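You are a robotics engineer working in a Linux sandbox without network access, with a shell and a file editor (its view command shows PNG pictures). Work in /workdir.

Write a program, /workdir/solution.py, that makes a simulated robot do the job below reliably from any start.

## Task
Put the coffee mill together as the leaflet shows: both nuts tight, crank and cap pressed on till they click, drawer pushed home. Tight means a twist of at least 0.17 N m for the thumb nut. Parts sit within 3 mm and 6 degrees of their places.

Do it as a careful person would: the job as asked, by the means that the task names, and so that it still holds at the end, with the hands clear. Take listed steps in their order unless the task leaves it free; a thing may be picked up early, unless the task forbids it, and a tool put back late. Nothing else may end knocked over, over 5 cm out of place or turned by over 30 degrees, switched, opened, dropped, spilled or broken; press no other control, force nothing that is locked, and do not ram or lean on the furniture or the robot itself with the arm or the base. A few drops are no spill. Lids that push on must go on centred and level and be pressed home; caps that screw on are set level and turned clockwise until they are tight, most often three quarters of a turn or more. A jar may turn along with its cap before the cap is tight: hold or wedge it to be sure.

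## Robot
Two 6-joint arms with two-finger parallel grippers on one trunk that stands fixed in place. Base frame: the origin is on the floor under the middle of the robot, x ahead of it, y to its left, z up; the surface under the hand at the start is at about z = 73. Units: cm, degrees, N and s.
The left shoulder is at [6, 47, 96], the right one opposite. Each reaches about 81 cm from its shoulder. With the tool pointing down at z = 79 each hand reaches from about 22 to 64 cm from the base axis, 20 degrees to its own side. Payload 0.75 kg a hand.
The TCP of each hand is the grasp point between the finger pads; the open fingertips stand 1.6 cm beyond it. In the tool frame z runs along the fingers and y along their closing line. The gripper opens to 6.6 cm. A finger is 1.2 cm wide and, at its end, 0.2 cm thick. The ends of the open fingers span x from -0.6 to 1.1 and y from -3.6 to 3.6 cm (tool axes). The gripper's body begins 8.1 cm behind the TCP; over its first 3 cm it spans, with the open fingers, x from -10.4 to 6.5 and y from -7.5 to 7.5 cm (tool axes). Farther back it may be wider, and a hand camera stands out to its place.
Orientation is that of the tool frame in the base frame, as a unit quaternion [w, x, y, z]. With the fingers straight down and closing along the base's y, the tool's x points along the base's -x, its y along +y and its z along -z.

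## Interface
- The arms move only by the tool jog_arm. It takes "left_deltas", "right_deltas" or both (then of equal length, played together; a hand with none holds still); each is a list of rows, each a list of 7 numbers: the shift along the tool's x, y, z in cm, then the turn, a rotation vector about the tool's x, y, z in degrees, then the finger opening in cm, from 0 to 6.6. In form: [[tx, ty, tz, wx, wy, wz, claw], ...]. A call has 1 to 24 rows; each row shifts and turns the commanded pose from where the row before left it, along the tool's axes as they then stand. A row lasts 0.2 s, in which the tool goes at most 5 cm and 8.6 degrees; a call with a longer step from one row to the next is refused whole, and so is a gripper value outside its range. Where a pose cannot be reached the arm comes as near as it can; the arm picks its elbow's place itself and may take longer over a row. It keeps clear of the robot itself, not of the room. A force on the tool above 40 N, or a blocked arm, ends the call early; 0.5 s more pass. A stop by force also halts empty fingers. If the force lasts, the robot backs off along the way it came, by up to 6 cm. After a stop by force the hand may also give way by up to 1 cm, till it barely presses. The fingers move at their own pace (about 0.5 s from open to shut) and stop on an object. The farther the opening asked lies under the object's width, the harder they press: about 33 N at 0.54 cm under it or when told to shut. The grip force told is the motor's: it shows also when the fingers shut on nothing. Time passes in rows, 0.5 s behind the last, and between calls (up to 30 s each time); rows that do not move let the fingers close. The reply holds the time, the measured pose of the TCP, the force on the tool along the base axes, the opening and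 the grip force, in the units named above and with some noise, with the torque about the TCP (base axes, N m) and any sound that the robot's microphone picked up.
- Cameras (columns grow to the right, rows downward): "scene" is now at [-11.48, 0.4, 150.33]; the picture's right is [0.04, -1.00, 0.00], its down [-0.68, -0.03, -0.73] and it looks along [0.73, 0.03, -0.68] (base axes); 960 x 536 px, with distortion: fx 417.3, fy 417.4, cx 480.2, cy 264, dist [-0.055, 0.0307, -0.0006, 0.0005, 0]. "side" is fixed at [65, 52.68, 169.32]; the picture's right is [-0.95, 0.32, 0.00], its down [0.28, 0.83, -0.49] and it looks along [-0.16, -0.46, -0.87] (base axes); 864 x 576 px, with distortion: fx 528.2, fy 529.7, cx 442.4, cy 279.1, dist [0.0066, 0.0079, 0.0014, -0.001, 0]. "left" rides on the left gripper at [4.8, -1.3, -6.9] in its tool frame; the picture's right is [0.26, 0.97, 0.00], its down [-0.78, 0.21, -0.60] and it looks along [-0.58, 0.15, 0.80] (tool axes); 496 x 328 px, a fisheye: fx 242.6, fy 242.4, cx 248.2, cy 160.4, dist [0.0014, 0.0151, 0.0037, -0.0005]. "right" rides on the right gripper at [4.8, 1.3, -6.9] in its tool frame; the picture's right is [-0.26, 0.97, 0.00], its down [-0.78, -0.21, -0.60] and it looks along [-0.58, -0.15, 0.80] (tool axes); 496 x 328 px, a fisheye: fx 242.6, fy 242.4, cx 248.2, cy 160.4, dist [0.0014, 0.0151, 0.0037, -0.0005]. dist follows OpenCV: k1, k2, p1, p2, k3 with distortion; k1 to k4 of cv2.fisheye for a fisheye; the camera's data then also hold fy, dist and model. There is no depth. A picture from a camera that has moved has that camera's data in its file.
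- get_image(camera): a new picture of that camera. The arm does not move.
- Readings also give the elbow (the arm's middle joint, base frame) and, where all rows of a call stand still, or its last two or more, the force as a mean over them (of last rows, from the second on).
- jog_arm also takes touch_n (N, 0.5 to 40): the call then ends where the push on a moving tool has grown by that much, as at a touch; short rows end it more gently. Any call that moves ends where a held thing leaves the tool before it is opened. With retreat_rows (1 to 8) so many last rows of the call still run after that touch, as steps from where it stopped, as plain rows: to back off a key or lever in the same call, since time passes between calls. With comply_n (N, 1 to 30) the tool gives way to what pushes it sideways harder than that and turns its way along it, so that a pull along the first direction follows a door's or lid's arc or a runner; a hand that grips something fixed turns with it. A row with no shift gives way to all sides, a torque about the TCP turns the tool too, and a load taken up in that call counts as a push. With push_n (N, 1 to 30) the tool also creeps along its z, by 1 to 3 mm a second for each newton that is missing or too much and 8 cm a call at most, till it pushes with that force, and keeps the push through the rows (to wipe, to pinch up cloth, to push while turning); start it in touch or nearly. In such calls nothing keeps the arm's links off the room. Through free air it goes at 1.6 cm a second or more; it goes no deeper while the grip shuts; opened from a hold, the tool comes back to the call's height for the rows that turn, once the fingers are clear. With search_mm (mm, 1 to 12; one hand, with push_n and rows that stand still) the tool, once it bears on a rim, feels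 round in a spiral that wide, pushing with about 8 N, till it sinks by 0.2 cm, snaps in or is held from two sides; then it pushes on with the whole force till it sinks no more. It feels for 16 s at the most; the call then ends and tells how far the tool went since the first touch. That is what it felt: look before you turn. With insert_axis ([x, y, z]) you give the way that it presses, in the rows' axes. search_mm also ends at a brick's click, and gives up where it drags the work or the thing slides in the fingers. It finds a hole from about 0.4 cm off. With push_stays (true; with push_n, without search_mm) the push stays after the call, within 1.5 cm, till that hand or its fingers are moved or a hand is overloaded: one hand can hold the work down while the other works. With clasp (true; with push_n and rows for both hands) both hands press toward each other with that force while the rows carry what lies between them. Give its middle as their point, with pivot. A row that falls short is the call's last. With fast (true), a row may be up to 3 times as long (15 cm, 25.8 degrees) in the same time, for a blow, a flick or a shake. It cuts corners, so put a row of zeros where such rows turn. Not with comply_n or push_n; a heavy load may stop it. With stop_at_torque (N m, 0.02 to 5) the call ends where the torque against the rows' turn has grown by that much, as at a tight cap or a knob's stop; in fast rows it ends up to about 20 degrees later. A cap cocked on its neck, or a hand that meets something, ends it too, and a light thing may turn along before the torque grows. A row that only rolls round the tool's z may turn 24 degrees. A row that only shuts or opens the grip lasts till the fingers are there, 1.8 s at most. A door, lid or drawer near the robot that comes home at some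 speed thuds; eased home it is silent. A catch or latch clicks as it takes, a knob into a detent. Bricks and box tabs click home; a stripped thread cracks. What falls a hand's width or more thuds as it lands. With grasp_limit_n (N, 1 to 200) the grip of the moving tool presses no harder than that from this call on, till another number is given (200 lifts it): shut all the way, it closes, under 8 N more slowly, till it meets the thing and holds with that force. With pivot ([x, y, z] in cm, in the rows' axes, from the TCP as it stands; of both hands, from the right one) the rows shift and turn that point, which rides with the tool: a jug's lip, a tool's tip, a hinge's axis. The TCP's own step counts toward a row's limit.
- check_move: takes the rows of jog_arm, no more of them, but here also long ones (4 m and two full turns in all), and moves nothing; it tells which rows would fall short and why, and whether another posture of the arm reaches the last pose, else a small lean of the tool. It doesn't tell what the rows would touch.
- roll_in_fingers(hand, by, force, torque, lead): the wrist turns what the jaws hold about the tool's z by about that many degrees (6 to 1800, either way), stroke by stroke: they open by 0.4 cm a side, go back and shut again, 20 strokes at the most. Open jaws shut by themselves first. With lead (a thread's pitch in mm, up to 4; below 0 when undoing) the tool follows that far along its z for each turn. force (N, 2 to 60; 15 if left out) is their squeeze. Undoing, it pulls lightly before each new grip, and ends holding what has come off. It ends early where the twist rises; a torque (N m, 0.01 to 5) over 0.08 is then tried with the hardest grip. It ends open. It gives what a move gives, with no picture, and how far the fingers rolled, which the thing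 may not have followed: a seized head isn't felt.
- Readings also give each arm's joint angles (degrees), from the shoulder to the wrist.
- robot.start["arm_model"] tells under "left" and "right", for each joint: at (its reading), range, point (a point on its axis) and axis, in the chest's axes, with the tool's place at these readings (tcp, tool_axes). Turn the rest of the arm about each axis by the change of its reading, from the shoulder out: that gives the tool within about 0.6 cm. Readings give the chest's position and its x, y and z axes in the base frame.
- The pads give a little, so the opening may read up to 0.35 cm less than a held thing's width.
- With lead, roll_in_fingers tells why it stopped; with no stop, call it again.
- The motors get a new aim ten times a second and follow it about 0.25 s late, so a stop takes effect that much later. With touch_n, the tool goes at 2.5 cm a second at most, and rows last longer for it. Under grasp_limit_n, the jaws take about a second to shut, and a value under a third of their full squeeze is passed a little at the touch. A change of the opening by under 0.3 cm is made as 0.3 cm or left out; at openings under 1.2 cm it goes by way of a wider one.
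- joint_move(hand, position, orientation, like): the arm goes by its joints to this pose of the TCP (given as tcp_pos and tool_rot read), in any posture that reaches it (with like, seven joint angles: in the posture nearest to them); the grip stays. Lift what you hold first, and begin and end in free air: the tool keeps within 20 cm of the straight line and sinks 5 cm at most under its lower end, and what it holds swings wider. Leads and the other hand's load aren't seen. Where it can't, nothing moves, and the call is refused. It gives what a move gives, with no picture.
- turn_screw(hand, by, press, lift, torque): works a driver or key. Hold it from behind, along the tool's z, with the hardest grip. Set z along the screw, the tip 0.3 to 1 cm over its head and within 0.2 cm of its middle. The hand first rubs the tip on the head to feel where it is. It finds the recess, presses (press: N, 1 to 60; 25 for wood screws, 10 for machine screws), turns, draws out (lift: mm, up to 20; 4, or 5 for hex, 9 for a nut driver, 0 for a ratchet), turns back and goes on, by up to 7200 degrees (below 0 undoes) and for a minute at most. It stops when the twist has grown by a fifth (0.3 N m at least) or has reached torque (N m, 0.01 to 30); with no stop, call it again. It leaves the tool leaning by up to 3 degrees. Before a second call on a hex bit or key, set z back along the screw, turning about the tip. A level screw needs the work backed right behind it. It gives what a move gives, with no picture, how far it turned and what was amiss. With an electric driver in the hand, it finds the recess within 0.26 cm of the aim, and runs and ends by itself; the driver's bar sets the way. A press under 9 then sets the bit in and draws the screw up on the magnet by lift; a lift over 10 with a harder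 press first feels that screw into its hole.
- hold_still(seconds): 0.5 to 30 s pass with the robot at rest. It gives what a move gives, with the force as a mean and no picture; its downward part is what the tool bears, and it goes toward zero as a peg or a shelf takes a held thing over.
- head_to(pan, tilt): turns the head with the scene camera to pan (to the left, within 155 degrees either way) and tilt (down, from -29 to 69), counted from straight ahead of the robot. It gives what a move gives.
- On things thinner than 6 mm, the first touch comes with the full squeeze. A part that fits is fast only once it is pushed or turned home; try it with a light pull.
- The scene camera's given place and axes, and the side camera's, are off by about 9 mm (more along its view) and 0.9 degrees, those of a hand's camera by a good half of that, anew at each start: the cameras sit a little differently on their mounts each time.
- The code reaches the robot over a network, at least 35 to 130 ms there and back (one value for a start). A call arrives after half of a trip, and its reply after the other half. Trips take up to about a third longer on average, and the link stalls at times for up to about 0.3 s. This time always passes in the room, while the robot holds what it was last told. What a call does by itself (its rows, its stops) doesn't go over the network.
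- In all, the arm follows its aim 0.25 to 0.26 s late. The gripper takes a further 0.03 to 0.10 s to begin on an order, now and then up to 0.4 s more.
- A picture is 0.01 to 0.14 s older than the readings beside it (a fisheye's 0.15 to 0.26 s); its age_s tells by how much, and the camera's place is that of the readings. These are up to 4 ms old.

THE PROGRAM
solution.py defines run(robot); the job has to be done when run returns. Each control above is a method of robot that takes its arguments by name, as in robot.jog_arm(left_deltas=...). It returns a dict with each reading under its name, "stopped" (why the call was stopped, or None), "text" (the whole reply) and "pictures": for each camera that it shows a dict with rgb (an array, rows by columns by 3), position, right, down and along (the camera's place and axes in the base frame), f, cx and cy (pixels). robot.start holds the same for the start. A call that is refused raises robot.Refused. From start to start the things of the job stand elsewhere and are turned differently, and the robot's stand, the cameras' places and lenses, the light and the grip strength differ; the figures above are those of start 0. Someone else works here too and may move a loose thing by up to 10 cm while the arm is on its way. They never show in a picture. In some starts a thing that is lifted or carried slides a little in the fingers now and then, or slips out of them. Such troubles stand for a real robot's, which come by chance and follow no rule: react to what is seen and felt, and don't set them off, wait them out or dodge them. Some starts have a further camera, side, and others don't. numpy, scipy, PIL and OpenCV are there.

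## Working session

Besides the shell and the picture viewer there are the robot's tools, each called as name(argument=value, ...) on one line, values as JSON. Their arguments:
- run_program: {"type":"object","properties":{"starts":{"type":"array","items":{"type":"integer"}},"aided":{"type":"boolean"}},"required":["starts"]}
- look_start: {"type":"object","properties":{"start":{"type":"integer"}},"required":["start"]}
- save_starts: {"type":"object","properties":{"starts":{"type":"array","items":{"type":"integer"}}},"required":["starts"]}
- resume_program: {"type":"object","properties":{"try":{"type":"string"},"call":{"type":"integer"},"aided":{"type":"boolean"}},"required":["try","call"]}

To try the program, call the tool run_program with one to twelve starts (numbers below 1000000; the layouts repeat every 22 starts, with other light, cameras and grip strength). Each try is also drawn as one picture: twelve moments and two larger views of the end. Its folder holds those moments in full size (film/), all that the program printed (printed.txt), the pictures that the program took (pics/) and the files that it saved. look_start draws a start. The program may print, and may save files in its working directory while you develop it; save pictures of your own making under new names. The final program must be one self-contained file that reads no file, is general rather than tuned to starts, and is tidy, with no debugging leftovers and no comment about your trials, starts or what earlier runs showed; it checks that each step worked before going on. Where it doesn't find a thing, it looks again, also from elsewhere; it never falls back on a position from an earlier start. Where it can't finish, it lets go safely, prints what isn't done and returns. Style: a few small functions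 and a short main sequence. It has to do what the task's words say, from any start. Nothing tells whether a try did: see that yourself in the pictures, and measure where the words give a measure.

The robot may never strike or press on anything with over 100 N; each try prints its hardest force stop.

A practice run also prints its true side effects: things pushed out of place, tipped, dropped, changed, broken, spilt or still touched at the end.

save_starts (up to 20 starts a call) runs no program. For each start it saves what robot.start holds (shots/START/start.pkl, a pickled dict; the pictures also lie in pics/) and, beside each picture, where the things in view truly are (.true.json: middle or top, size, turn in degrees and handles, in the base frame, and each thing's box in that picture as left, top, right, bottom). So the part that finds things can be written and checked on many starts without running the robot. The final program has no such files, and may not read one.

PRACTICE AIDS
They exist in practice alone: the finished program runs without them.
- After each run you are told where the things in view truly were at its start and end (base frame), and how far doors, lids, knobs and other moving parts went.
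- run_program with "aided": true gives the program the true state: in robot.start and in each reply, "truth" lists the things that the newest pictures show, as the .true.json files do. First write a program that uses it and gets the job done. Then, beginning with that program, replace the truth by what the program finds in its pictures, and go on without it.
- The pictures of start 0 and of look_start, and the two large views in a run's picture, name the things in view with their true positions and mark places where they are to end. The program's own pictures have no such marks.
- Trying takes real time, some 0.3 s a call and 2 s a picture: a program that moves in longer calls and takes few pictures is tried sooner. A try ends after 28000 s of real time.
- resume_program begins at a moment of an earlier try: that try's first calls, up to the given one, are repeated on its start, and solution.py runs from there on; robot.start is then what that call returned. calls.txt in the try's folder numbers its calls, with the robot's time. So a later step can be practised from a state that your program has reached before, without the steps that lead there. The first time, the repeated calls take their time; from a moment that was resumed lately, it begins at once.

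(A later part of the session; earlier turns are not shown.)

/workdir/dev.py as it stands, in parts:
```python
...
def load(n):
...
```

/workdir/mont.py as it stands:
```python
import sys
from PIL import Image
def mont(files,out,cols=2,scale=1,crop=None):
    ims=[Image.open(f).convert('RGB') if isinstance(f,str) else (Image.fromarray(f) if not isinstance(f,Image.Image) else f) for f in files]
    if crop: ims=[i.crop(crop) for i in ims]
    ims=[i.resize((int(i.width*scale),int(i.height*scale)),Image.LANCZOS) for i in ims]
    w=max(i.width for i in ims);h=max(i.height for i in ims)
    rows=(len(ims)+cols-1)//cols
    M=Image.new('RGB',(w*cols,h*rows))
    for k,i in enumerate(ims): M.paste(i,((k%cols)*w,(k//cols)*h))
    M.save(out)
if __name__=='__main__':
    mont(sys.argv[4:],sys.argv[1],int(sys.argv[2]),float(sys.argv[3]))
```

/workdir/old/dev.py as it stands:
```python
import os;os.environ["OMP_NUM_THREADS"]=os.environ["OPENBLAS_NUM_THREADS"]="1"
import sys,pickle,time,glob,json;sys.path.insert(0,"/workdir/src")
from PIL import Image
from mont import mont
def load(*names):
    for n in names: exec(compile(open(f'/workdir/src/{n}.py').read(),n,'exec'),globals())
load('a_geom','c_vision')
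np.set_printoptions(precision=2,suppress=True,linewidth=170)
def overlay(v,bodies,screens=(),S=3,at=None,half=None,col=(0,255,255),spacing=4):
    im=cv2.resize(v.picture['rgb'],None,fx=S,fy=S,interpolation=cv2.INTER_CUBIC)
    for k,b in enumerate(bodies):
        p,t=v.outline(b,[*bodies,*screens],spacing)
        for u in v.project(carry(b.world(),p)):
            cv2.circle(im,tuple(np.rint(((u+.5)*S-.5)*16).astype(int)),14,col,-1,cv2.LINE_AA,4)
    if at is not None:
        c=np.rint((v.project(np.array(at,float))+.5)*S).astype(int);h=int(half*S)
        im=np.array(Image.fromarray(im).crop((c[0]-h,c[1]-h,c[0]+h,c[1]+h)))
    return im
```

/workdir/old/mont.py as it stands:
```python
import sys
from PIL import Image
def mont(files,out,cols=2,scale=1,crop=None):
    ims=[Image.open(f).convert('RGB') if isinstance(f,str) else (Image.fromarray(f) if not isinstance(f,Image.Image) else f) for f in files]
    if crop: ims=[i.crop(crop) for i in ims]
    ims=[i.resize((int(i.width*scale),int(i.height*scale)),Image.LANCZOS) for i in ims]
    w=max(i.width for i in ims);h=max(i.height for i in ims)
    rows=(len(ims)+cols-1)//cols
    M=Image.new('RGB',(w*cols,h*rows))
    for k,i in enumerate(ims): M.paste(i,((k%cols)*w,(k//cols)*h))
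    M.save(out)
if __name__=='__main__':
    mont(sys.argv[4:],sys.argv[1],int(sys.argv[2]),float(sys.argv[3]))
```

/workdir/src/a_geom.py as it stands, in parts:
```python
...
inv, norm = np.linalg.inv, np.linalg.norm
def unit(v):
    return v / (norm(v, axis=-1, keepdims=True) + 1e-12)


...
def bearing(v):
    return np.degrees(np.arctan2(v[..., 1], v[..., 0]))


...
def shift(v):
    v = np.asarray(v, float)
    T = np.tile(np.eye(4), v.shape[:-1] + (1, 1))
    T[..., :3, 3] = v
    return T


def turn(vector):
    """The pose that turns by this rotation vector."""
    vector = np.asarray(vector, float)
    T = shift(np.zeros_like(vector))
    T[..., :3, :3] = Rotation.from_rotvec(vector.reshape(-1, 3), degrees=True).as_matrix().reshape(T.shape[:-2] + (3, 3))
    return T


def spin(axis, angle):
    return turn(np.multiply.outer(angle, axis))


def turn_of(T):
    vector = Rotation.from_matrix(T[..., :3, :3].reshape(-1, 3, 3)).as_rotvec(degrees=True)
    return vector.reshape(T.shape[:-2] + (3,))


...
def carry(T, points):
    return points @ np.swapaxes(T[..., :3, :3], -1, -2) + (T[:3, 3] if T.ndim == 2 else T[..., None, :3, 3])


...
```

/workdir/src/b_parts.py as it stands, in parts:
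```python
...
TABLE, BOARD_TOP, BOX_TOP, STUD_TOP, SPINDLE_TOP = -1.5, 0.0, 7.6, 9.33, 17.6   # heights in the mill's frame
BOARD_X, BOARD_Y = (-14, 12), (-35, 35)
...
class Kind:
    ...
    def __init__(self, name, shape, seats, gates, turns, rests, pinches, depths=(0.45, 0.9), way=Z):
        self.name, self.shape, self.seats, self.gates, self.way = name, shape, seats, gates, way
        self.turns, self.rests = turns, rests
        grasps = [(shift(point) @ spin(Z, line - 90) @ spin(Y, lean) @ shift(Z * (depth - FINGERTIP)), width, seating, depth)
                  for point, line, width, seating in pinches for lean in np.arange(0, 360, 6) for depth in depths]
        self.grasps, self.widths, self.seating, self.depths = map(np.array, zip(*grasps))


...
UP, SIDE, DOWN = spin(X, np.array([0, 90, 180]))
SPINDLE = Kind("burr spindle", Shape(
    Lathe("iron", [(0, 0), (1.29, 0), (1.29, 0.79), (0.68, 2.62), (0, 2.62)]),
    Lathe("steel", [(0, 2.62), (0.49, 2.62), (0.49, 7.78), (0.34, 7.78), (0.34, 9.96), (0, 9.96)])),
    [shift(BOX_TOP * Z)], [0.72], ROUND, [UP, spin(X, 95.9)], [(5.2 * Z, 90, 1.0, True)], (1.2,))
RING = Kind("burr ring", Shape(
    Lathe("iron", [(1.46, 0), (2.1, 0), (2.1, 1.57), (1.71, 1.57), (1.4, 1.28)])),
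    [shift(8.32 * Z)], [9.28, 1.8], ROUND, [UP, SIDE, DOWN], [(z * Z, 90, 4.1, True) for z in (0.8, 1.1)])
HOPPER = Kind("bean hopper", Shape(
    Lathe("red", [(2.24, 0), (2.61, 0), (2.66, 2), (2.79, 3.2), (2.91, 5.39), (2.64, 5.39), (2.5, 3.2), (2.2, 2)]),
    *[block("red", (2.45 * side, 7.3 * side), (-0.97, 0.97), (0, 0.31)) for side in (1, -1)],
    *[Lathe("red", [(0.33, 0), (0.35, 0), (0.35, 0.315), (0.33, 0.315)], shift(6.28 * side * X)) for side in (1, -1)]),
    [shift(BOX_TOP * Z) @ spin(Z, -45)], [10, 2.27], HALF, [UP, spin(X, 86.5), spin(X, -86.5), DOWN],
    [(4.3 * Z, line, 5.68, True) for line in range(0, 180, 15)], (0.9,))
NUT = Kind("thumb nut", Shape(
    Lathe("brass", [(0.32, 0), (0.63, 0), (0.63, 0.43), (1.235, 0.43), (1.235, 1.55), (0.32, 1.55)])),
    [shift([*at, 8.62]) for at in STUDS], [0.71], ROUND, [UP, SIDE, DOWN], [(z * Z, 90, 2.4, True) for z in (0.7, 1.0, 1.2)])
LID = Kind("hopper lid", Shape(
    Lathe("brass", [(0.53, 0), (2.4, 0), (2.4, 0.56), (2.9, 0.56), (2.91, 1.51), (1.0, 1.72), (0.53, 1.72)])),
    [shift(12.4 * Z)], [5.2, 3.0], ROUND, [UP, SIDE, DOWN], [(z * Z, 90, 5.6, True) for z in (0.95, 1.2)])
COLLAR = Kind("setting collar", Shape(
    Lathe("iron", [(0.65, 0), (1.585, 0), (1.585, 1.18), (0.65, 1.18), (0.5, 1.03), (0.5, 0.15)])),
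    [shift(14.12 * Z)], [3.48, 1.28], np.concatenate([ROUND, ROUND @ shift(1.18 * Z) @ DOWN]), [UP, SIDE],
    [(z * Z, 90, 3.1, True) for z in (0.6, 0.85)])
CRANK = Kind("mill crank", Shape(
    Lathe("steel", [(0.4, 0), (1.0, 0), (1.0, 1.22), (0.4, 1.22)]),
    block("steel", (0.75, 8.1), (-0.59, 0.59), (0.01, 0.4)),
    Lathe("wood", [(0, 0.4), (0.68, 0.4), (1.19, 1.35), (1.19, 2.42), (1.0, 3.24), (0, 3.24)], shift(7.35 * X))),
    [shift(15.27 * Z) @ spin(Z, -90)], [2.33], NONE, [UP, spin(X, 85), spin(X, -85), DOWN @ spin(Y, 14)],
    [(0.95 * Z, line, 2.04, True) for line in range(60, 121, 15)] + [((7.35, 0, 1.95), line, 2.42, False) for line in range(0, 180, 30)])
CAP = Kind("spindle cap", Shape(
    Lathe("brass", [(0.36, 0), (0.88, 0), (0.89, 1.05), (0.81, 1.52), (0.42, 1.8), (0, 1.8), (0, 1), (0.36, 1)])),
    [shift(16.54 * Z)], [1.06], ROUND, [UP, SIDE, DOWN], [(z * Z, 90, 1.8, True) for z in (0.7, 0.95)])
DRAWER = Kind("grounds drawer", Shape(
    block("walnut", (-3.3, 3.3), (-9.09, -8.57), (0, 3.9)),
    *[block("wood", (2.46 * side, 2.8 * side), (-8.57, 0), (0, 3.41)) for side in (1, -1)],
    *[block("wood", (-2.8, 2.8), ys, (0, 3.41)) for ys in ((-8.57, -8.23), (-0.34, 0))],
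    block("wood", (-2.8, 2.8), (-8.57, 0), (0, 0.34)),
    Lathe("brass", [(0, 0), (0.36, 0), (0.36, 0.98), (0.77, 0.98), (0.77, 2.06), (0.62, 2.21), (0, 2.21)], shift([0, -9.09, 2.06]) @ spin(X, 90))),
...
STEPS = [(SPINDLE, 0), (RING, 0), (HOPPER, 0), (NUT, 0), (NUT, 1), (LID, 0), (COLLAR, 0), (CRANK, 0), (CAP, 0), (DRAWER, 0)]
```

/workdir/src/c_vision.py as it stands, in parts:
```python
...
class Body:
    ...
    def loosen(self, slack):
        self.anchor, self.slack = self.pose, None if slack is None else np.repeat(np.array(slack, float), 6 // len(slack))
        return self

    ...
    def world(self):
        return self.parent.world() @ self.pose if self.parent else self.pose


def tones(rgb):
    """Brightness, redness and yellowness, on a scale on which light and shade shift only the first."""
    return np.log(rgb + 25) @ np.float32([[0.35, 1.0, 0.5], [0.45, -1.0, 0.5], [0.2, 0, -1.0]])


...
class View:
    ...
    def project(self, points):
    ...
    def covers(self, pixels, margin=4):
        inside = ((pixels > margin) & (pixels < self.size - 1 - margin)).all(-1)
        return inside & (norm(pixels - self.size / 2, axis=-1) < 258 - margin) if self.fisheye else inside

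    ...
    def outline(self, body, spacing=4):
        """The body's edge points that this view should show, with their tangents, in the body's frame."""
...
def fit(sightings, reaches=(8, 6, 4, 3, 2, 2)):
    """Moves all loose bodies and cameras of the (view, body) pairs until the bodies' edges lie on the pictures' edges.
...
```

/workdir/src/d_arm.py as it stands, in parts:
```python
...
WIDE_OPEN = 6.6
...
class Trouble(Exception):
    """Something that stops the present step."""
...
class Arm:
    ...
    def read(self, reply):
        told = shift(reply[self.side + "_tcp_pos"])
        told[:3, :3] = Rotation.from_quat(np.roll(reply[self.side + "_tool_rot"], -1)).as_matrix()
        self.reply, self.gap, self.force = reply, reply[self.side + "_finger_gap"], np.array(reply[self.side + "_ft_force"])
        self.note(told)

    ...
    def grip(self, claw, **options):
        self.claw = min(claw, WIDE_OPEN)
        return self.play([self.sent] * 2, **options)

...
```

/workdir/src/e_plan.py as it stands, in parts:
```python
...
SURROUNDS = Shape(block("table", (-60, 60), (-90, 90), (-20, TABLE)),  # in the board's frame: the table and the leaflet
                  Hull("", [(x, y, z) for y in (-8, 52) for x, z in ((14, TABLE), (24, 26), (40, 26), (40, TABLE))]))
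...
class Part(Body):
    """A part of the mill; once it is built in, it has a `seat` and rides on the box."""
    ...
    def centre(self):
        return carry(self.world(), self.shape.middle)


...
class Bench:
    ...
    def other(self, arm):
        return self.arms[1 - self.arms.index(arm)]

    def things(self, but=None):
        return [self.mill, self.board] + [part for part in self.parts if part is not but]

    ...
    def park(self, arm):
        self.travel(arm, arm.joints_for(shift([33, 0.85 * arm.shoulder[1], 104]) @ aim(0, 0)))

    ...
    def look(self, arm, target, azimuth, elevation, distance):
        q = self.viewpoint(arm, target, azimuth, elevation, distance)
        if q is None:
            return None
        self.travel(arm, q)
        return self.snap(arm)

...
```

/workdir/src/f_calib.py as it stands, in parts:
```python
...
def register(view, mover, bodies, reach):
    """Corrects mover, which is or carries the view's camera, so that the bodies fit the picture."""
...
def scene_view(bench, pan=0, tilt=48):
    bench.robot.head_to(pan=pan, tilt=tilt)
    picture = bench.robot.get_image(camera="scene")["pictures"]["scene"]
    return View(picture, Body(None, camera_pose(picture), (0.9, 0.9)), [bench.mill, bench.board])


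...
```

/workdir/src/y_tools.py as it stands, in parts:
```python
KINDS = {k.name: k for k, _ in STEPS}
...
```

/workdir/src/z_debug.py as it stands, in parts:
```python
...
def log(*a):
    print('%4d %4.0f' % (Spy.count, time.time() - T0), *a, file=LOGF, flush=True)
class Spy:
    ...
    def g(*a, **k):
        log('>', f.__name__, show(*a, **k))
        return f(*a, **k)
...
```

View /tmp/cl.png

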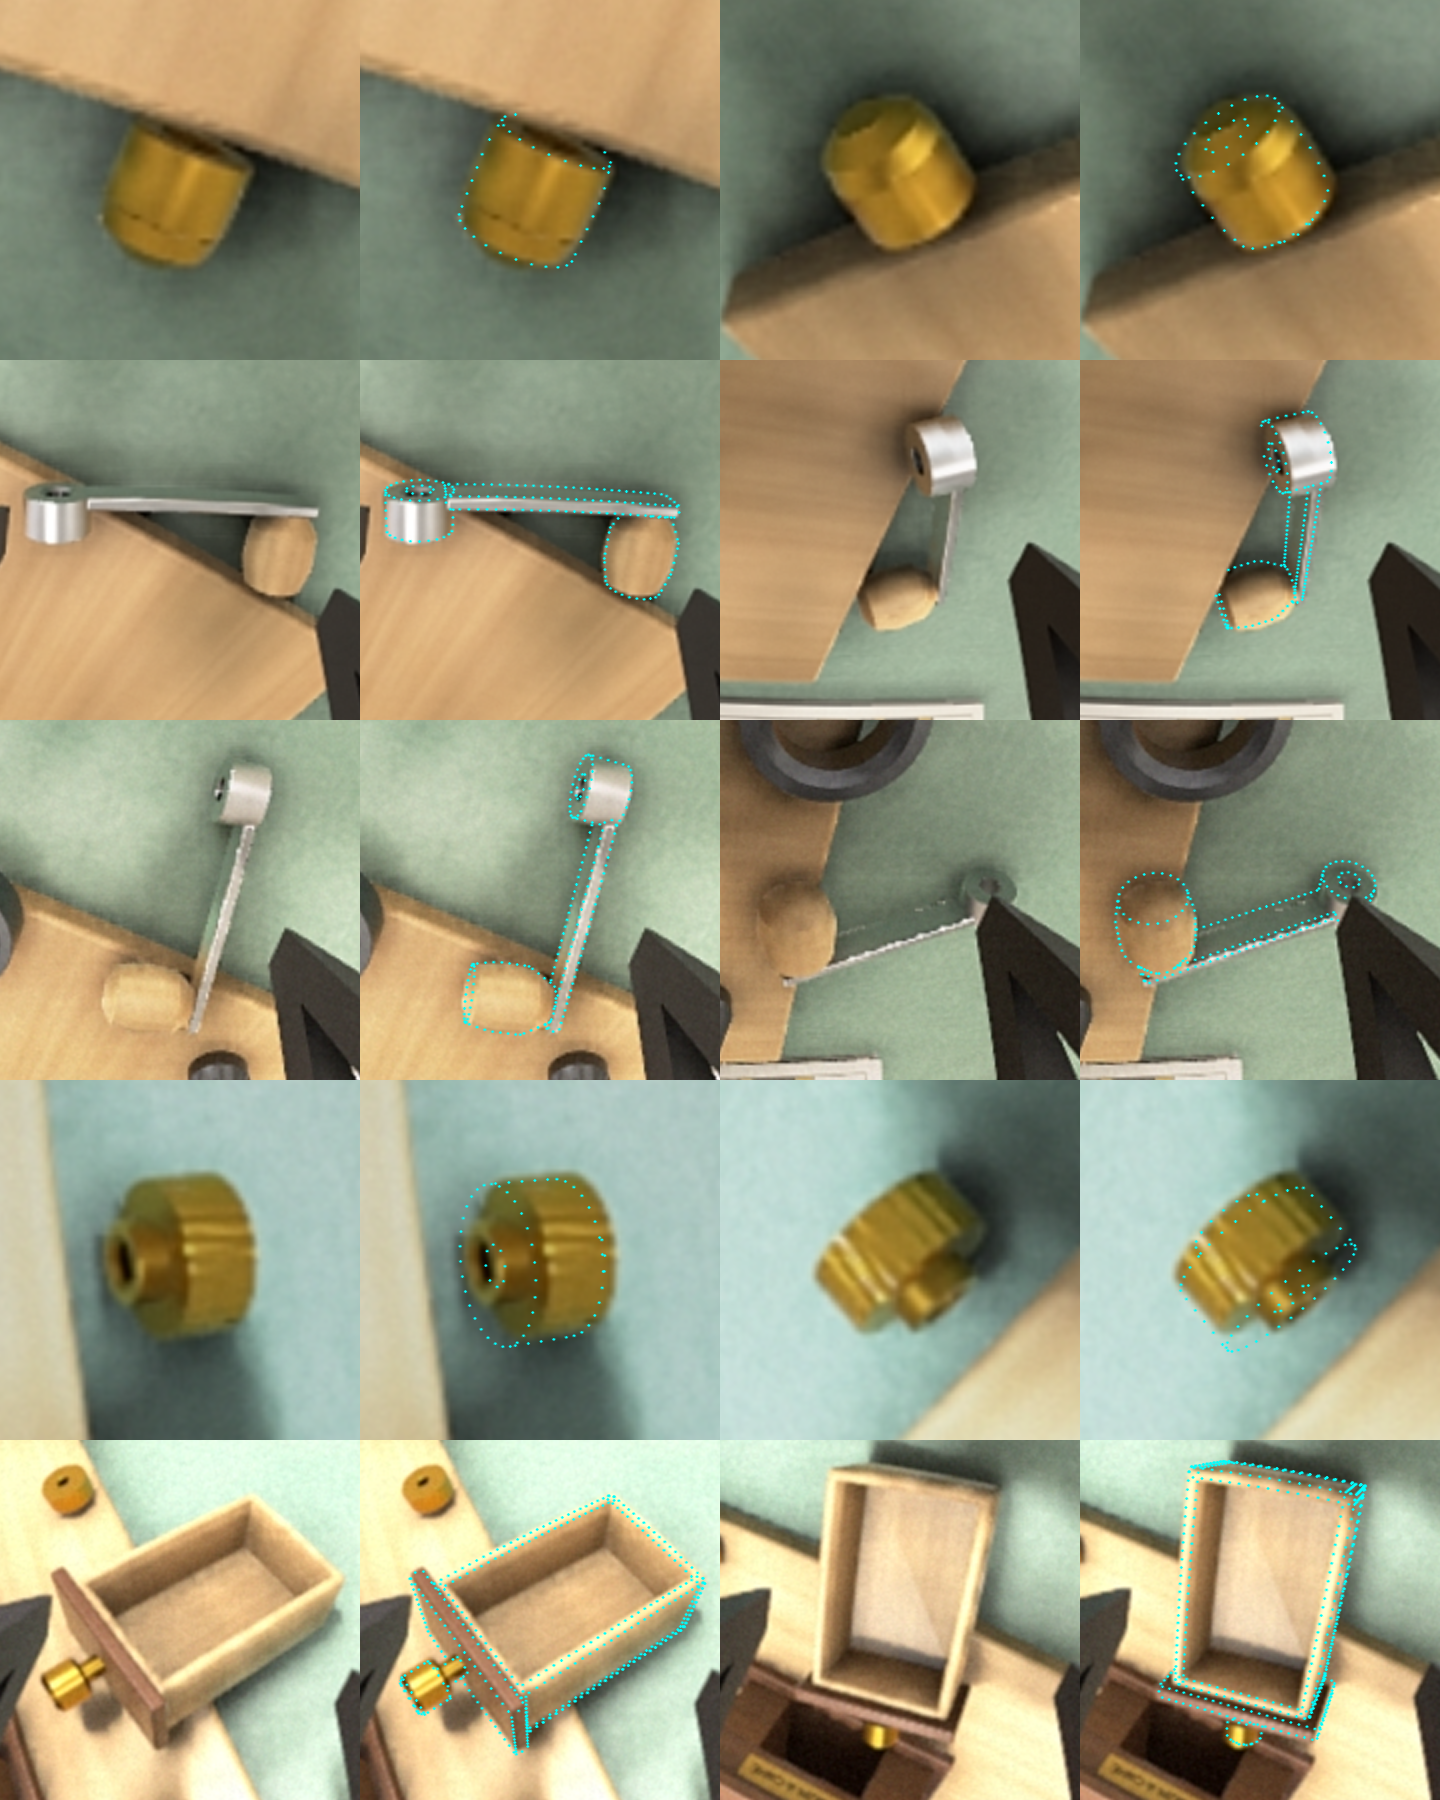

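```bash
cd /workdir; cat > src/f_find.py <<'E'


# ---------------------------------------------------------------- finding the parts

PAINTS = {"": ((-0.3, 0, 0), (0.6, 0.25, 0.25)),                # mean and spread of the tones, against the board's
          "board": ((-0.03, 0, 0), (0.17, 0.04, 0.047)), "table": ((-0.06, -0.24, -0.29), (0.22, 0.06, 0.05)),
          "brass": ((-0.41, 0.1, 0.55), (0.3, 0.1, 0.2)), "iron": ((-0.8, -0.07, -0.22), (0.3, 0.08, 0.12)),
          "red": ((-0.86, 0.55, 0.2), (0.36, 0.2, 0.11)), "walnut": ((-0.73, 0.1, 0.04), (0.3, 0.08, 0.1)),
          "wood": ((-0.28, 0.04, 0.03), (0.28, 0.06, 0.08)), "steel": ((-0.23, -0.05, -0.15), (0.33, 0.1, 0.14))}
MEANS, SPREADS = np.float32(list(PAINTS.values())).transpose(1, 0, 2)
WORST = np.float32([-0.15 if paint in ("wood", "steel") else -1 for paint in PAINTS])    # these two may look like the ground
SLANTS = np.radians(np.arange(0, 180, 22.5, dtype=np.float32))
DIRECTIONS = unit(np.array([v for v in itertools.product(range(-2, 3), repeat=3) if max(np.abs(v)) == 2]))
EDGE_POINTS, FACE_POINTS = 36, 24
SURVEY_VIEWS = [((-12, 32, 0), 40, 70, 34), ((6, 34, 0), 10, 65, 34), ((8, 10, 0), 70, 65, 32), ((-14, 8, 0), 50, 70, 34)]


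def paints_of(*bodies):
    return np.array([list(PAINTS).index(solid.paint) for body in bodies for solid in body.shape.solids])


def evenly(mask, count):
    found = np.flatnonzero(mask)
    return found[((np.arange(count) + 0.5) * len(found) / count).astype(int)]


@functools.cache
def templates(kind):
    """The part as seen from each of DIRECTIONS: points on its edges, next to those and on its faces; paints; length; area."""
    rows, shape, step = [], kind.shape, kind.shape.radius / 14
    grid = np.mgrid[-14:15, -14:15].reshape(2, -1).T * step
    for direction in DIRECTIONS:
        eye = shape.middle + 25 * direction + 0.01
        points, tangents, shown = shape.edges(eye, step)
        shown[shown] = shape.hits(eye, points[shown] - eye).min(0) > 0.995
        rays = shape.middle - eye + grid @ np.linalg.svd(direction[None])[2][1:]
        hits = shape.hits(eye, rays)
        met = hits.min(0) < np.inf
        edge, face = evenly(shown, EDGE_POINTS), evenly(met, FACE_POINTS)
        rows.append((np.r_[points[edge], points[edge] + 0.1 * tangents[edge], eye + rays[face] * hits.min(0)[face, None]],
                     paints_of(kind)[hits.argmin(0)[face]], shown.sum() * step, met.sum() * step ** 2))
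    return [np.array(column) for column in zip(*rows)]


def paint_odds(colour, expected):
    """For each pixel and paint, from -1 to 1: whether that paint explains the pixel better than the expected one."""
    ground = np.isin(expected, (1, 2))
    colour = colour - (np.median((colour - MEANS[expected])[ground], 0) if ground.any() else 0)
    odds = -3 * np.log1p((((colour[:, :, None] - MEANS) / SPREADS) ** 2).sum(-1) / 3) - np.log(SPREADS).sum(1)
    rival = np.maximum(np.take_along_axis(odds, expected[..., None], 2), odds.max(2, keepdims=True) - 3)
    return np.maximum(np.tanh((odds - rival) / 2), WORST)


def edge_odds(colour):
    """For each pixel and slant, from 0 to 1: how clearly an edge runs there."""
    across, down = [cv2.Sobel(colour, -1, *order, scale=0.125) for order in ((1, 0), (0, 1))]
    a, b, c = (across ** 2).sum(-1), (across * down).sum(-1), (down ** 2).sum(-1)
    clarity = (a + c) / (0.5 * (a + c + cv2.dilate(a + c, np.ones((3, 3)))) + 0.035 ** 2)
    return clarity[..., None] * (0.5 + 0.5 * np.cos(2 * SLANTS - np.arctan2(-2 * b, c - a)[..., None])) ** 5


class Clues:
    """The edges and paints in a view that the known bodies do not explain."""

    def __init__(self, view, known):
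        grid, colour = np.stack(np.meshgrid(*[np.arange(0.5, n, 2) for n in view.size]), -1), tones(view.rgb)
        self.view, self.rays, self.depth = view, view.rays(grid), 999.0 * view.covers(grid)
        depths = np.concatenate([self.depth[None]] + [self.depths(body) for body in known])
        self.depth, expected = depths.min(0), np.r_[0, paints_of(*known)][depths.argmin(0)]
        fresh = np.float32(expected > 0)
        for body in [body for body in known if body.shape is not SURROUNDS and paints_of(body).any()]:
            column, row = ((view.project(carry(body.world(), view.outline(body, 2)[0])) + 0.5) // 2).astype(int).T
            fresh[row, column] = 0
        fresh = cv2.erode(fresh, np.ones((3, 3)))[..., None]
        self.paints = paint_odds(cv2.resize(colour, grid.shape[1::-1], interpolation=cv2.INTER_AREA), expected) * (0.3 + 0.7 * fresh)
        fresh = cv2.resize(fresh, colour.shape[1::-1])[..., None]
        edges = edge_odds(colour) * fresh
        self.edges = {blur: cv2.dilate(edges, np.ones((blur, blur))) - 0.3 * fresh for blur in (3, 5)}

    def depths(self, body):
        T = body.world()
        return body.shape.hits(carry(inv(T), self.view.eye()), self.rays @ T[:3, :3]).reshape(-1, *self.depth.shape)

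    def explain(self, body):
        """Takes what shows this body out of account."""
        covered = np.uint8(self.depths(body).min(0) < self.depth + 1)
        self.depth[cv2.dilate(covered, np.ones((3, 3))) > 0] = 0

    def cells(self, points):
        """The pixels of points, their rows and columns, and whether they show."""
        pixels = self.view.project(points)
        column, row = np.moveaxis(np.clip(pixels + 0.5, 0, self.view.size - 1).astype(int), -1, 0)
        return pixels, row, column, norm(points - self.view.eye(), axis=-1) < self.depth[row // 2, column // 2] + 0.7

    def weigh(self, kind, poses, blur=3):
        """For each pose of a part: how much speaks for it here, and how much could."""
        middles, found = carry(poses, kind.shape.middle[None])[:, 0], np.zeros((2, len(poses)))
        live = self.view.covers(self.view.project(middles), -10)
        poses, rays = poses[live], self.view.eye() - middles[live]
        which = ((rays[:, None] @ poses[:, :3, :3])[:, 0] @ DIRECTIONS.T).argmax(1)
        points, paints, length, area = [column[which] for column in templates(kind)]
        pixels, row, column, shown = self.cells(carry(poses, points))
        edge, ahead, face = slice(EDGE_POINTS), slice(EDGE_POINTS, 2 * EDGE_POINTS), slice(2 * EDGE_POINTS, None)
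        slant = np.rint(bearing(pixels[:, ahead] - pixels[:, edge]) / 22.5).astype(int) % 8
        edges = self.edges[blur][row[:, edge], column[:, edge], slant] * shown[:, edge]
        faces = self.paints[row[:, face] // 2, column[:, face] // 2, paints] * shown[:, face]
        found[:, live] = (length * edges.mean(1) + area * faces.mean(1),
                          0.7 * length * shown[:, edge].mean(1) + area * shown[:, face].mean(1))
        return found


def merit(clues, kind, poses, blur=3):
    score, most = sum(clue.weigh(kind, poses, blur) for clue in clues)
    return score / (most + 1) ** 0.5


def likeness(clues, part):
    """The share of the possible evidence that the clues give for the part; below 0 where they speak against it."""
    score, most = sum(clue.weigh(part.kind, part.world()[None])[:, 0] for clue in clues)
    return score / (most + 5)


def ground(points):
    """The height of the table, the board or the box under points of the board's frame."""
    x, y = points[..., 0], points[..., 1]
    on_board = (x > BOARD_X[0]) & (x < BOARD_X[1]) & (y > BOARD_Y[0]) & (y < BOARD_Y[1])
    return np.where(np.maximum(np.abs(x), np.abs(y)) < 5.5, BOX_TOP, np.where(on_board, BOARD_TOP, TABLE))


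def settle(bench, kind, guesses):
    """Poses for rows of x, y, yaw, rest and two leans: the part lies on what is under it, or leans on the board's rim."""
    x, y, yaw, rest, lean, heel = guesses.T
    beyond = np.array([x - BOARD_X[1], y - BOARD_Y[1], BOARD_X[0] - x, BOARD_Y[0] - y])
    rim = np.array([Y, -X, -Y, X])[beyond.argmax(0)]
    leaning = (lean > 0) & (beyond.max(0) > -2) & (beyond.max(0) < kind.shape.radius)
    poses = turn(leaning[:, None] * (lean[:, None] * rim + heel[:, None] * np.cross(Z, rim)))
    poses = shift(np.c_[x, y, 0 * x]) @ poses @ spin(Z, yaw) @ np.array(kind.rests)[rest.astype(int)] @ shift(-kind.shape.middle)
    skin = carry(poses, kind.skin)
    return bench.board.pose @ shift(np.outer((ground(skin) - skin[..., 2]).max(1), Z)) @ poses


def suspects(bench, kind, clues):
    """Places in the board's frame, drawn by how much the views show there that may be a part of this kind."""
    spots = np.mgrid[-30:20:0.6, -50:50:0.6, 0.7:1].reshape(3, -1).T
    spots[:, 2] += ground(spots)
    votes, count = 0, 0.5
    for clue in clues:
        _, row, column, shown = clue.cells(carry(bench.board.pose, spots))
        votes += shown * (clue.edges[5][row, column].max(1) + 0.5 * clue.paints[row // 2, column // 2][:, paints_of(kind)].max(1))
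        count += shown
    weights = np.maximum(votes / count - 0.15, 1e-4)
    return bench.random.choice(spots[:, :2], int(1500 * kind.shape.radius), p=weights / weights.sum())


def recognise(bench, kind, clues, spots):
    """The likeliest poses of a part of this kind with its middle near one of the spots, the best first."""
    draw, count = bench.random, len(spots)
    guesses = np.c_[spots, draw.uniform(0, 360, count), draw.integers(len(kind.rests), size=count),
                    draw.uniform(-45, 45, count) / max(1, kind.shape.radius / 3), draw.normal(0, 5, count)]
    guesses = guesses[np.argsort(-merit(clues, kind, settle(bench, kind, guesses), 5))]
    guesses = guesses[np.sort(np.unique(guesses[:, :4] // [3, 3, 60, 1], axis=0, return_index=True)[1])]
    for blur, keep, step in ((5, 60, 0.5), (5, 36, 0.35), (5, 24, 0.3), (3, 18, 0.2), (3, 14, 0.15), (3, 12, 0.1)):
        changes = draw.normal(0, step, (30, 6)) * [1, 1, 50 / kind.shape.radius, 0, 20, 20] * np.sign(np.arange(30))[:, None]
        trials = guesses[:keep, None] + changes
        merits = merit(clues, kind, settle(bench, kind, trials.reshape(-1, 6)), blur).reshape(len(trials), -1)
        guesses = trials[np.arange(len(trials)), merits.argmax(1)][np.argsort(-merits.max(1))]
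    return settle(bench, kind, guesses)


def gather(bench, views, unknown):
    """The clues in these views, in which the unknown parts hide nothing."""
    for view in views:
        view.screens = [body for body in view.screens if body not in unknown]
    return [Clues(view, view.screens + bench.furniture) for view in views]


def place_parts(bench, clues, parts):
    """Gives each part the pose that the clues speak for most; the surest part first takes its clues from the others."""
    def search(part):
        poses = np.r_[recognise(bench, part.kind, clues, suspects(bench, part.kind, clues))[:1], part.pose[None]]
        merits = merit(clues, part.kind, poses)
        part.pose = poses[merits.argmax()]
        return merits.max()

    offers = {part: search(part) for part in parts}
    while offers:
        part = max(offers, key=offers.get)
        if merit(clues, part.kind, part.pose[None])[0] < offers[part] - 0.3:
            offers[part] = search(part)
            continue
        del offers[part]
        for clue in clues:
            clue.explain(part)


def survey(bench):
    """Looks the whole bench over, with the head and with both hands, and finds all loose parts."""
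    loose, views = bench.loose(), []
    for part in loose:
        bench.parts.remove(part)
    with bench.keeping_high():
        for arm in bench.arms:
            bench.park(bench.other(arm))
            arm.grip(WIDE_OPEN)
            for point, azimuth, elevation, distance in SURVEY_VIEWS:
                views += bench.look_from_side(arm, point, azimuth + bench.random.uniform(-15, 15), elevation, distance)
        views.append(overview(bench))
    for view in views[:-1]:
        fit([(view, bench.mill), (view, bench.board)], (4, 3, 2))
    place_parts(bench, gather(bench, views, []), loose)
    bench.parts += loose


def overview(bench):
    """The head's view of the bench, with both hands out of the way."""
    for arm in bench.arms:
        bench.park(arm)
    view = scene_view(bench)
    register(view, view.camera, [bench.mill, bench.board], 20)
    return view


def examine(bench, part):
    """Looks closely at the part from two sides and sees just how it lies. Returns whether it is there."""
    arm = min(bench.arms, key=lambda arm: norm(arm.shoulder - part.centre()))
    arm.grip(WIDE_OPEN)
    toward, views = bearing(part.centre() - arm.shoulder) + bench.random.uniform(-10, 10), []
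    for aside, elevation in ((-40, 55), (40, 50)):
        views += bench.look(arm, part.centre(), toward + aside, elevation, 11 + part.shape.radius)
    return len(views) > 0 and identify(bench, part, views)


def identify(bench, part, views):
    """Fits the part's likeliest poses near its last one to the views and keeps the best. Returns whether that is good."""
    clues, kind, results = gather(bench, views, [part]), part.kind, []
    spots = carry(inv(bench.board.pose), part.centre())[:2] + bench.random.normal(0, 0.6, (int(600 * kind.shape.radius), 2))
    for pose in [*recognise(bench, kind, clues, spots), part.pose]:
        if pose is part.pose or all(norm(turn_of(pose @ kind.turns @ inv(other)), axis=1).min() > 12 for _, other in results):
            trial = Part(kind, pose).loosen((0.5, 8))
            results.append((fit([(view, trial) for view in views], (7, 5, 4, 3, 2, 2)) + likeness(clues, trial), trial.pose))
    part.pose, part.views = max(results, key=lambda result: result[0])[1], views
    return fit([(view, part.loosen((0.3, 4))) for view in views], (3, 2, 2)) + likeness(clues, part) > kind.fair


def locate(bench, kind):
    """Finds a loose part of this kind; looks the bench over anew where anything is not where it was."""
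    for attempt in range(4):
        clues = gather(bench, [overview(bench)], [])
        if attempt or any(likeness(clues, part) < -0.1 for part in bench.loose()):
            survey(bench)
        part = next(part for part in bench.loose() if part.kind is kind)
        if examine(bench, part):
            return part
    raise Trouble(f"the {kind.name} was not found")
E
python3 - <<'E'
p='/workdir/src/b_parts.py';s=open(p).read()
s=s.replace("        self.turns, self.rests = turns, rests\n","        self.turns, self.rests, self.skin = turns, rests, shape.edges(99 * Z + X, 0.4 * shape.radius)[0]\n        self.fair = 0.5\n")
open(p,'w').write(s)
p='/workdir/src/d_arm.py';s=open(p).read()
s=s.replace('"black"','""');open(p,'w').write(s)
E
cat > t_f2.py <<'E'
from dev import *
def perr(k,T,G):
    c=norm(carry(T,k.shape.middle)-carry(G,k.shape.middle));a=norm(turn_of(T@k.turns@inv(G)),axis=-1).min()
    return c,a
def one(n):
    b,V=load(n);G=pickle.load(open(f'data/gt{n}.pkl','rb'));b.random=np.random.default_rng(SEED)
    idx=[i for i,v in enumerate(V) if v.tag in('over','scene')];t=time.time()
    for i in idx[1:]: fit([(V[i],x) for x in b.things()],(4,3,2))
    C=gather(b,[V[i] for i in idx],[]);out=[];P=[Part(k,np.eye(4)) for k,_ in STEPS];D=[c.depth.copy() for c in C]
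    place_parts(b,C,P);t=time.time()-t
    for c,d in zip(C,D): c.depth=d
    for p in P:
        k=p.kind;e=min(perr(k,p.pose,g['pose']) for g in G if g['name']==k.name and set(g['idx'])&set(idx))
        q=Part(k,shift([-5,5,0])@p.pose)
        out.append('%s %2.0f,%2.0f%s'%(k.name.split()[1][:2],100*likeness(C,p),100*likeness(C[:1],p),('' if e[0]<.6 and e[1]<15 else 'f' if e[0]<.6 else ' X%.1f/%.0f%s'%(*e,carry(inv(b.board.pose),p.centre()).round(0) if e[0]>2 else ''))))
    return '%2d %2.0fs '%(n,t)+'|'.join(out)
SEED=int(os.environ.get('SEED',0))
if __name__=='__main__':
    t=time.time();[templates(k) for k,_ in STEPS];print('templates',time.time()-t)
    from multiprocessing import Pool
    with Pool(2) as P:
        for r in P.imap(one,[int(a) for a in sys.argv[1:]] or range(22)): print(r,flush=True)
E
python3 t_f2.py
```

```text
templates 2.342729330062866
 0 15s sp 34,19|ri 45,35|ho 73,73|nu 60,49f|nu 61,59f|li 61,56|co 68,61|cr 36,33|ca 44,27f|dr 50,47
 1 18s sp 36,28|ri 49,49|ho 75,77|nu 38,30f|nu 68,59|li 40,34|co 41,30|cr 22,22f|ca 55,50|dr 54,41
 2 17s sp 20,15|ri 73,68|ho 75,80|nu 65,58|nu 71,55|li 68,64|co 53,41|cr 34,36|ca 68,52|dr 55,43
 3 16s sp 27,17|ri 47,38|ho 71,79|nu 72,56|nu 72,61|li 50,33f|co 38,31|cr 35,34|ca 70,50|dr 51,39
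 4 16s sp 28,27|ri 65,63|ho 73,78|nu 67,61|nu 50,57f|li 53,51f|co 59,62|cr 33,31|ca 67,47|dr 55,49
 5 15s sp 48,33|ri 38,30|ho 57,39|nu 63,51|nu 73,56|li 56,57f|co 37,27|cr 38,42|ca 27,13|dr 50,45
 6 13s sp 31,24|ri 52,39|ho 73,80|nu 39,31f|nu 62,55|li 60,54|co 43,15|cr 47,41|ca 66,49|dr 49,41
 7 13s sp 40,29|ri 64,67|ho 69,74|nu 40,23|nu 52,53|li 30,34f|co 59,44|cr 42,45|ca 54,51|dr 46,32
 8 12s sp 44,28|ri 34,16|ho 71,73|nu 38,24f|nu 48,42|li 53,49f|co 66,52|cr 40,31|ca 62,45|dr 51,22
 9 14s sp 29,18|ri 65,64|ho 72,79|nu 31,37f|nu 45,47f|li 51,53|co 40,36|cr 28,33|ca 64,44|dr 40,35
10 15s sp 45,39|ri 65,70|ho 61,57|nu 30,15|nu 53,56f|li 60,57|co 49,50|cr 40,29|ca 44,40|dr 53,47
11 15s sp 34,39|ri 44,42|ho 71,77|nu 68,58|nu 67,54|li 55,45|co 49,58|cr 35,27|ca 63,46|dr 48,24
12 17s sp 43,38|ri 70,70|ho 75,78|nu 58,56f|nu 67,59|li 66,63|co 47,39|cr 36,35|ca 49,37|dr 49,41
13 16s sp 37,25|ri 68,66|ho 55,53|nu 40,31f|nu 36,41f|li 65,78|co 35,22|cr 29,27|ca 55, 0|dr 49,56
14 18s sp 38,19|ri 73,66|ho 68,70|nu 27,24f|nu 60,52|li 48,46f|co 59,54|cr 35,28|ca 66,51|dr 47,35
15 17s sp 43,35|ri 69,67|ho 74,77|nu 70,54|nu 54,35|li 42,28|co 55,55|cr 34,27|ca 67,50|dr 52,65
16 16s sp 43,32|ri 56,48|ho 73,77|nu 45,29|nu 42,55f|li 72,75|co 60,54|cr 33,26|ca 27,14|dr 52,51
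17 15s sp 37,26|ri 62,68|ho 68,75|nu 62,57f|nu 69,59|li 52,59f|co 56,57|cr 31,21|ca 55,43|dr 50,59
18 15s sp 37,22|ri 69,66|ho 75,76|nu 74,55|nu 57,44|li 70,76|co 47,36|cr 41,44|ca 28,18f|dr 51,52
19 15s sp 36,17|ri 48,37|ho 74,81|nu 42,34f|nu 71,57|li 62,60|co 45,32|cr 25,27|ca 64,50|dr 46,36
20 12s sp 43,39|ri 61,63|ho 77,77|nu 36,29|nu 44,53f|li 72,60|co 70,61|cr 41,42|ca 54,29|dr 38,31
21 16s sp 40,39|ri 71,65|ho 74,77|nu 71,56|nu 31,18f|li 61,62|co 28,13|cr 34,29|ca 55,44|dr 39,34
```

```bash
cd /workdir; cat > t_f4.py <<'E'
from dev import *
from t_f2 import perr
RIV={NUT:CAP,CAP:NUT,RING:COLLAR,COLLAR:RING,SPINDLE:COLLAR,CRANK:SPINDLE,LID:NUT,DRAWER:CRANK,HOPPER:LID}
def one(n):
    b,V=load(n);G=pickle.load(open(f'data/gt{n}.pkl','rb'));out=[];R=[]
    cl=[i for i,v in enumerate(V) if v.tag=='close']
    for tgt in {tuple(V[i].r['target']) for i in cl}:
        idx=[i for i in cl if tuple(V[i].r['target'])==tgt];k=KINDS[V[idx[0]].r['name']]
        gs=[g for g in G if g['name']==k.name and set(idx)<=set(g['idx']) and norm(carry(g['pose'],k.shape.middle)-tgt)<1.5]
        others=[Part(KINDS[h['name']],h['pose']) for h in G if h is not (gs or [0])[0] and set(idx)<=set(h['idx']) and (gs or h['name']!=k.name)]
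        vs=[V[i] for i in idx];st=[v.camera.parent.pose for v in vs]
        for v in vs: v.screens=v.screens+others
        def go(kind,c):
            for v,s in zip(vs,st): v.camera.parent.pose=s
            p=Part(kind,shift(c+b.random.normal(0,.3,3)*[1,1,0]-kind.shape.middle)@DOWN@shift(0*Z));p.pose=shift(np.array(c)+b.random.normal(0,.3,3)*[1,1,0]-p.centre())@p.pose
            identify(b,p,vs);return p,p.support,likeness(gather(b,vs,[p]),p)
        t=time.time();p,s,l=go(k,np.array(tgt));t=time.time()-t
        if not gs: R.append((n,k.name,'moved',s,l));continue
        e=perr(k,p.pose,gs[0]['pose']);R.append((n,k.name,'true',s,l,*e,t))
        R.append((n,RIV[k].name,'on '+k.name,*go(RIV[k],np.array(tgt))[1:]))
        for v in vs: v.screens=v.screens+[p]
        R.append((n,k.name,'absent',*go(k,np.array(tgt)+(k.shape.radius*2+1)*unit(b.random.normal(0,1,3)*[1,1,0]))[1:]))
    return R
if __name__=='__main__':
    [templates(k) for k,_ in STEPS]
    from multiprocessing import Pool
    with Pool(2) as P: R=sum(P.map(one,[int(a) for a in sys.argv[1:]] or range(22),1),[])
    pickle.dump(R,open('/tmp/f4.pkl','wb'))
    for r in R:
        if r[2]=='true' and (r[5]>.25 or r[6]>6): print(r[:2],np.array(r[3:]))
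    for key in sorted({r[1:3] for r in R}):
        a=np.array([r[3:5] for r in R if r[1:3]==key]);t=np.sort(a.sum(1));print(key,len(a),'sum',t[:2],np.median(t).round(2),t[-2:],'sup',np.percentile(a[:,0],[0,50,100]),'like',np.percentile(a[:,1],[0,50,100]))
    print(np.mean([r[7] for r in R if r[2]=='true']))
E
time python3 t_f4.py
```

```text
(0, 'spindle cap') [  0.74   0.55   0.31 176.35   1.06]
(18, 'mill crank') [ 0.53  0.52  0.07 10.13  1.72]
(19, 'thumb nut') [  0.7    0.57   0.16 176.89   1.35]
('bean hopper', 'absent') 22 sum [-0.36 -0.31] 0.17 [0.98 0.99] sup [0.   0.3  0.99] like [-0.57  0.    0.15]
('bean hopper', 'true') 22 sum [1.4 1.4] 1.49 [1.57 1.6 ] sup [0.66 0.76 0.82] like [0.68 0.74 0.8 ]
('burr ring', 'absent') 22 sum [-0.01  0.02] 0.18 [0.99 1.  ] sup [0.03 0.24 0.98] like [-0.22 -0.05  0.03]
('burr ring', 'on setting collar') 21 sum [0.31 0.32] 0.4 [0.49 0.55] sup [0.21 0.25 0.38] like [0.05 0.16 0.22]
('burr ring', 'true') 22 sum [1.19 1.27] 1.48 [1.59 1.6 ] sup [0.67 0.76 0.85] like [0.51 0.71 0.77]
('burr spindle', 'absent') 22 sum [-0.03  0.05] 0.27 [0.43 0.47] sup [0.05 0.25 0.43] like [-0.16  0.02  0.08]
('burr spindle', 'on mill crank') 21 sum [0.24 0.25] 0.31 [0.5  0.55] sup [0.25 0.28 0.4 ] like [-0.02  0.03  0.15]
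('burr spindle', 'true') 22 sum [0.93 1.04] 1.22 [1.31 1.34] sup [0.57 0.73 0.81] like [0.3  0.48 0.56]
('grounds drawer', 'absent') 22 sum [-0.15 -0.14] 0.19 [0.51 1.02] sup [0.03 0.22 0.98] like [-0.26 -0.08  0.21]
('grounds drawer', 'true') 22 sum [0.98 0.99] 1.09 [1.18 1.34] sup [0.51 0.58 0.7 ] like [0.4  0.51 0.64]
('hopper lid', 'absent') 21 sum [-0.39 -0.3 ] -0.01 [0.98 1.  ] sup [0.03 0.15 0.96] like [-0.48 -0.18  0.04]
('hopper lid', 'moved') 1 sum [0.79] 0.79 [0.79] sup [0.43 0.43 0.43] like [0.36 0.36 0.36]
('hopper lid', 'on bean hopper') 22 sum [0.28 0.3 ] 0.35 [0.43 0.44] sup [0.29 0.34 0.38] like [-0.06  0.01  0.14]
('hopper lid', 'true') 21 sum [1.42 1.53] 1.63 [1.7  1.72] sup [0.81 0.85 0.91] like [0.62 0.76 0.83]
('mill crank', 'absent') 21 sum [-0.06  0.  ] 0.22 [0.56 1.  ] sup [0.   0.18 0.99] like [-0.13  0.01  0.22]
('mill crank', 'moved') 1 sum [0.22] 0.22 [0.22] sup [0.22 0.22 0.22] like [0. 0. 0.]
('mill crank', 'on grounds drawer') 22 sum [0.42 0.43] 0.59 [0.73 0.8 ] sup [0.3  0.37 0.43] like [0.11 0.23 0.37]
('mill crank', 'true') 21 sum [0.77 0.86] 1.0 [1.12 1.18] sup [0.49 0.58 0.66] like [0.23 0.44 0.52]
('setting collar', 'absent') 21 sum [0.   0.04] 0.32 [0.98 0.99] sup [0.   0.33 0.99] like [-0.13  0.    0.19]
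('setting collar', 'moved') 1 sum [0.02] 0.02 [0.02] sup [0.23 0.23 0.23] like [-0.21 -0.21 -0.21]
('setting collar', 'on burr ring') 22 sum [0.6 0.6] 0.76 [0.83 0.84] sup [0.29 0.35 0.43] like [0.3  0.4  0.46]
('setting collar', 'on burr spindle') 22 sum [0.34 0.35] 0.47 [0.53 0.54] sup [0.23 0.31 0.35] like [0.04 0.17 0.22]
('setting collar', 'true') 21 sum [1.11 1.11] 1.39 [1.51 1.53] sup [0.59 0.74 0.82] like [0.49 0.65 0.74]
('spindle cap', 'absent') 21 sum [0.   0.13] 0.79 [0.95 1.  ] sup [0.   0.78 0.98] like [-0.13  0.    0.11]
('spindle cap', 'moved') 1 sum [0.06] 0.06 [0.06] sup [0.25 0.25 0.25] like [-0.19 -0.19 -0.19]
('spindle cap', 'on thumb nut') 41 sum [0.56 0.61] 0.76 [0.93 0.96] sup [0.29 0.39 0.51] like [0.24 0.36 0.45]
('spindle cap', 'true') 21 sum [1.29 1.33] 1.46 [1.53 1.57] sup [0.74 0.81 0.89] like [0.55 0.65 0.69]
('thumb nut', 'absent') 41 sum [0.24 0.25] 0.84 [0.99 1.  ] sup [0.31 0.83 0.99] like [-0.08  0.    0.05]
('thumb nut', 'moved') 3 sum [-0.24 -0.07] -0.07 [-0.07 -0.01] sup [0.08 0.19 0.24] like [-0.33 -0.26 -0.25]
('thumb nut', 'on hopper lid') 21 sum [0.45 0.45] 0.51 [0.61 0.63] sup [0.19 0.25 0.34] like [0.22 0.26 0.31]
('thumb nut', 'on spindle cap') 21 sum [0.38 0.39] 0.46 [0.56 0.73] sup [0.24 0.28 0.49] like [0.09 0.18 0.27]
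('thumb nut', 'true') 41 sum [1.18 1.28] 1.54 [1.62 1.62] sup [0.61 0.83 0.88] like [0.57 0.72 0.76]
1.4203728487793827
real	8m5.586s
user	15m3.498s
sys	0m18.881s
```

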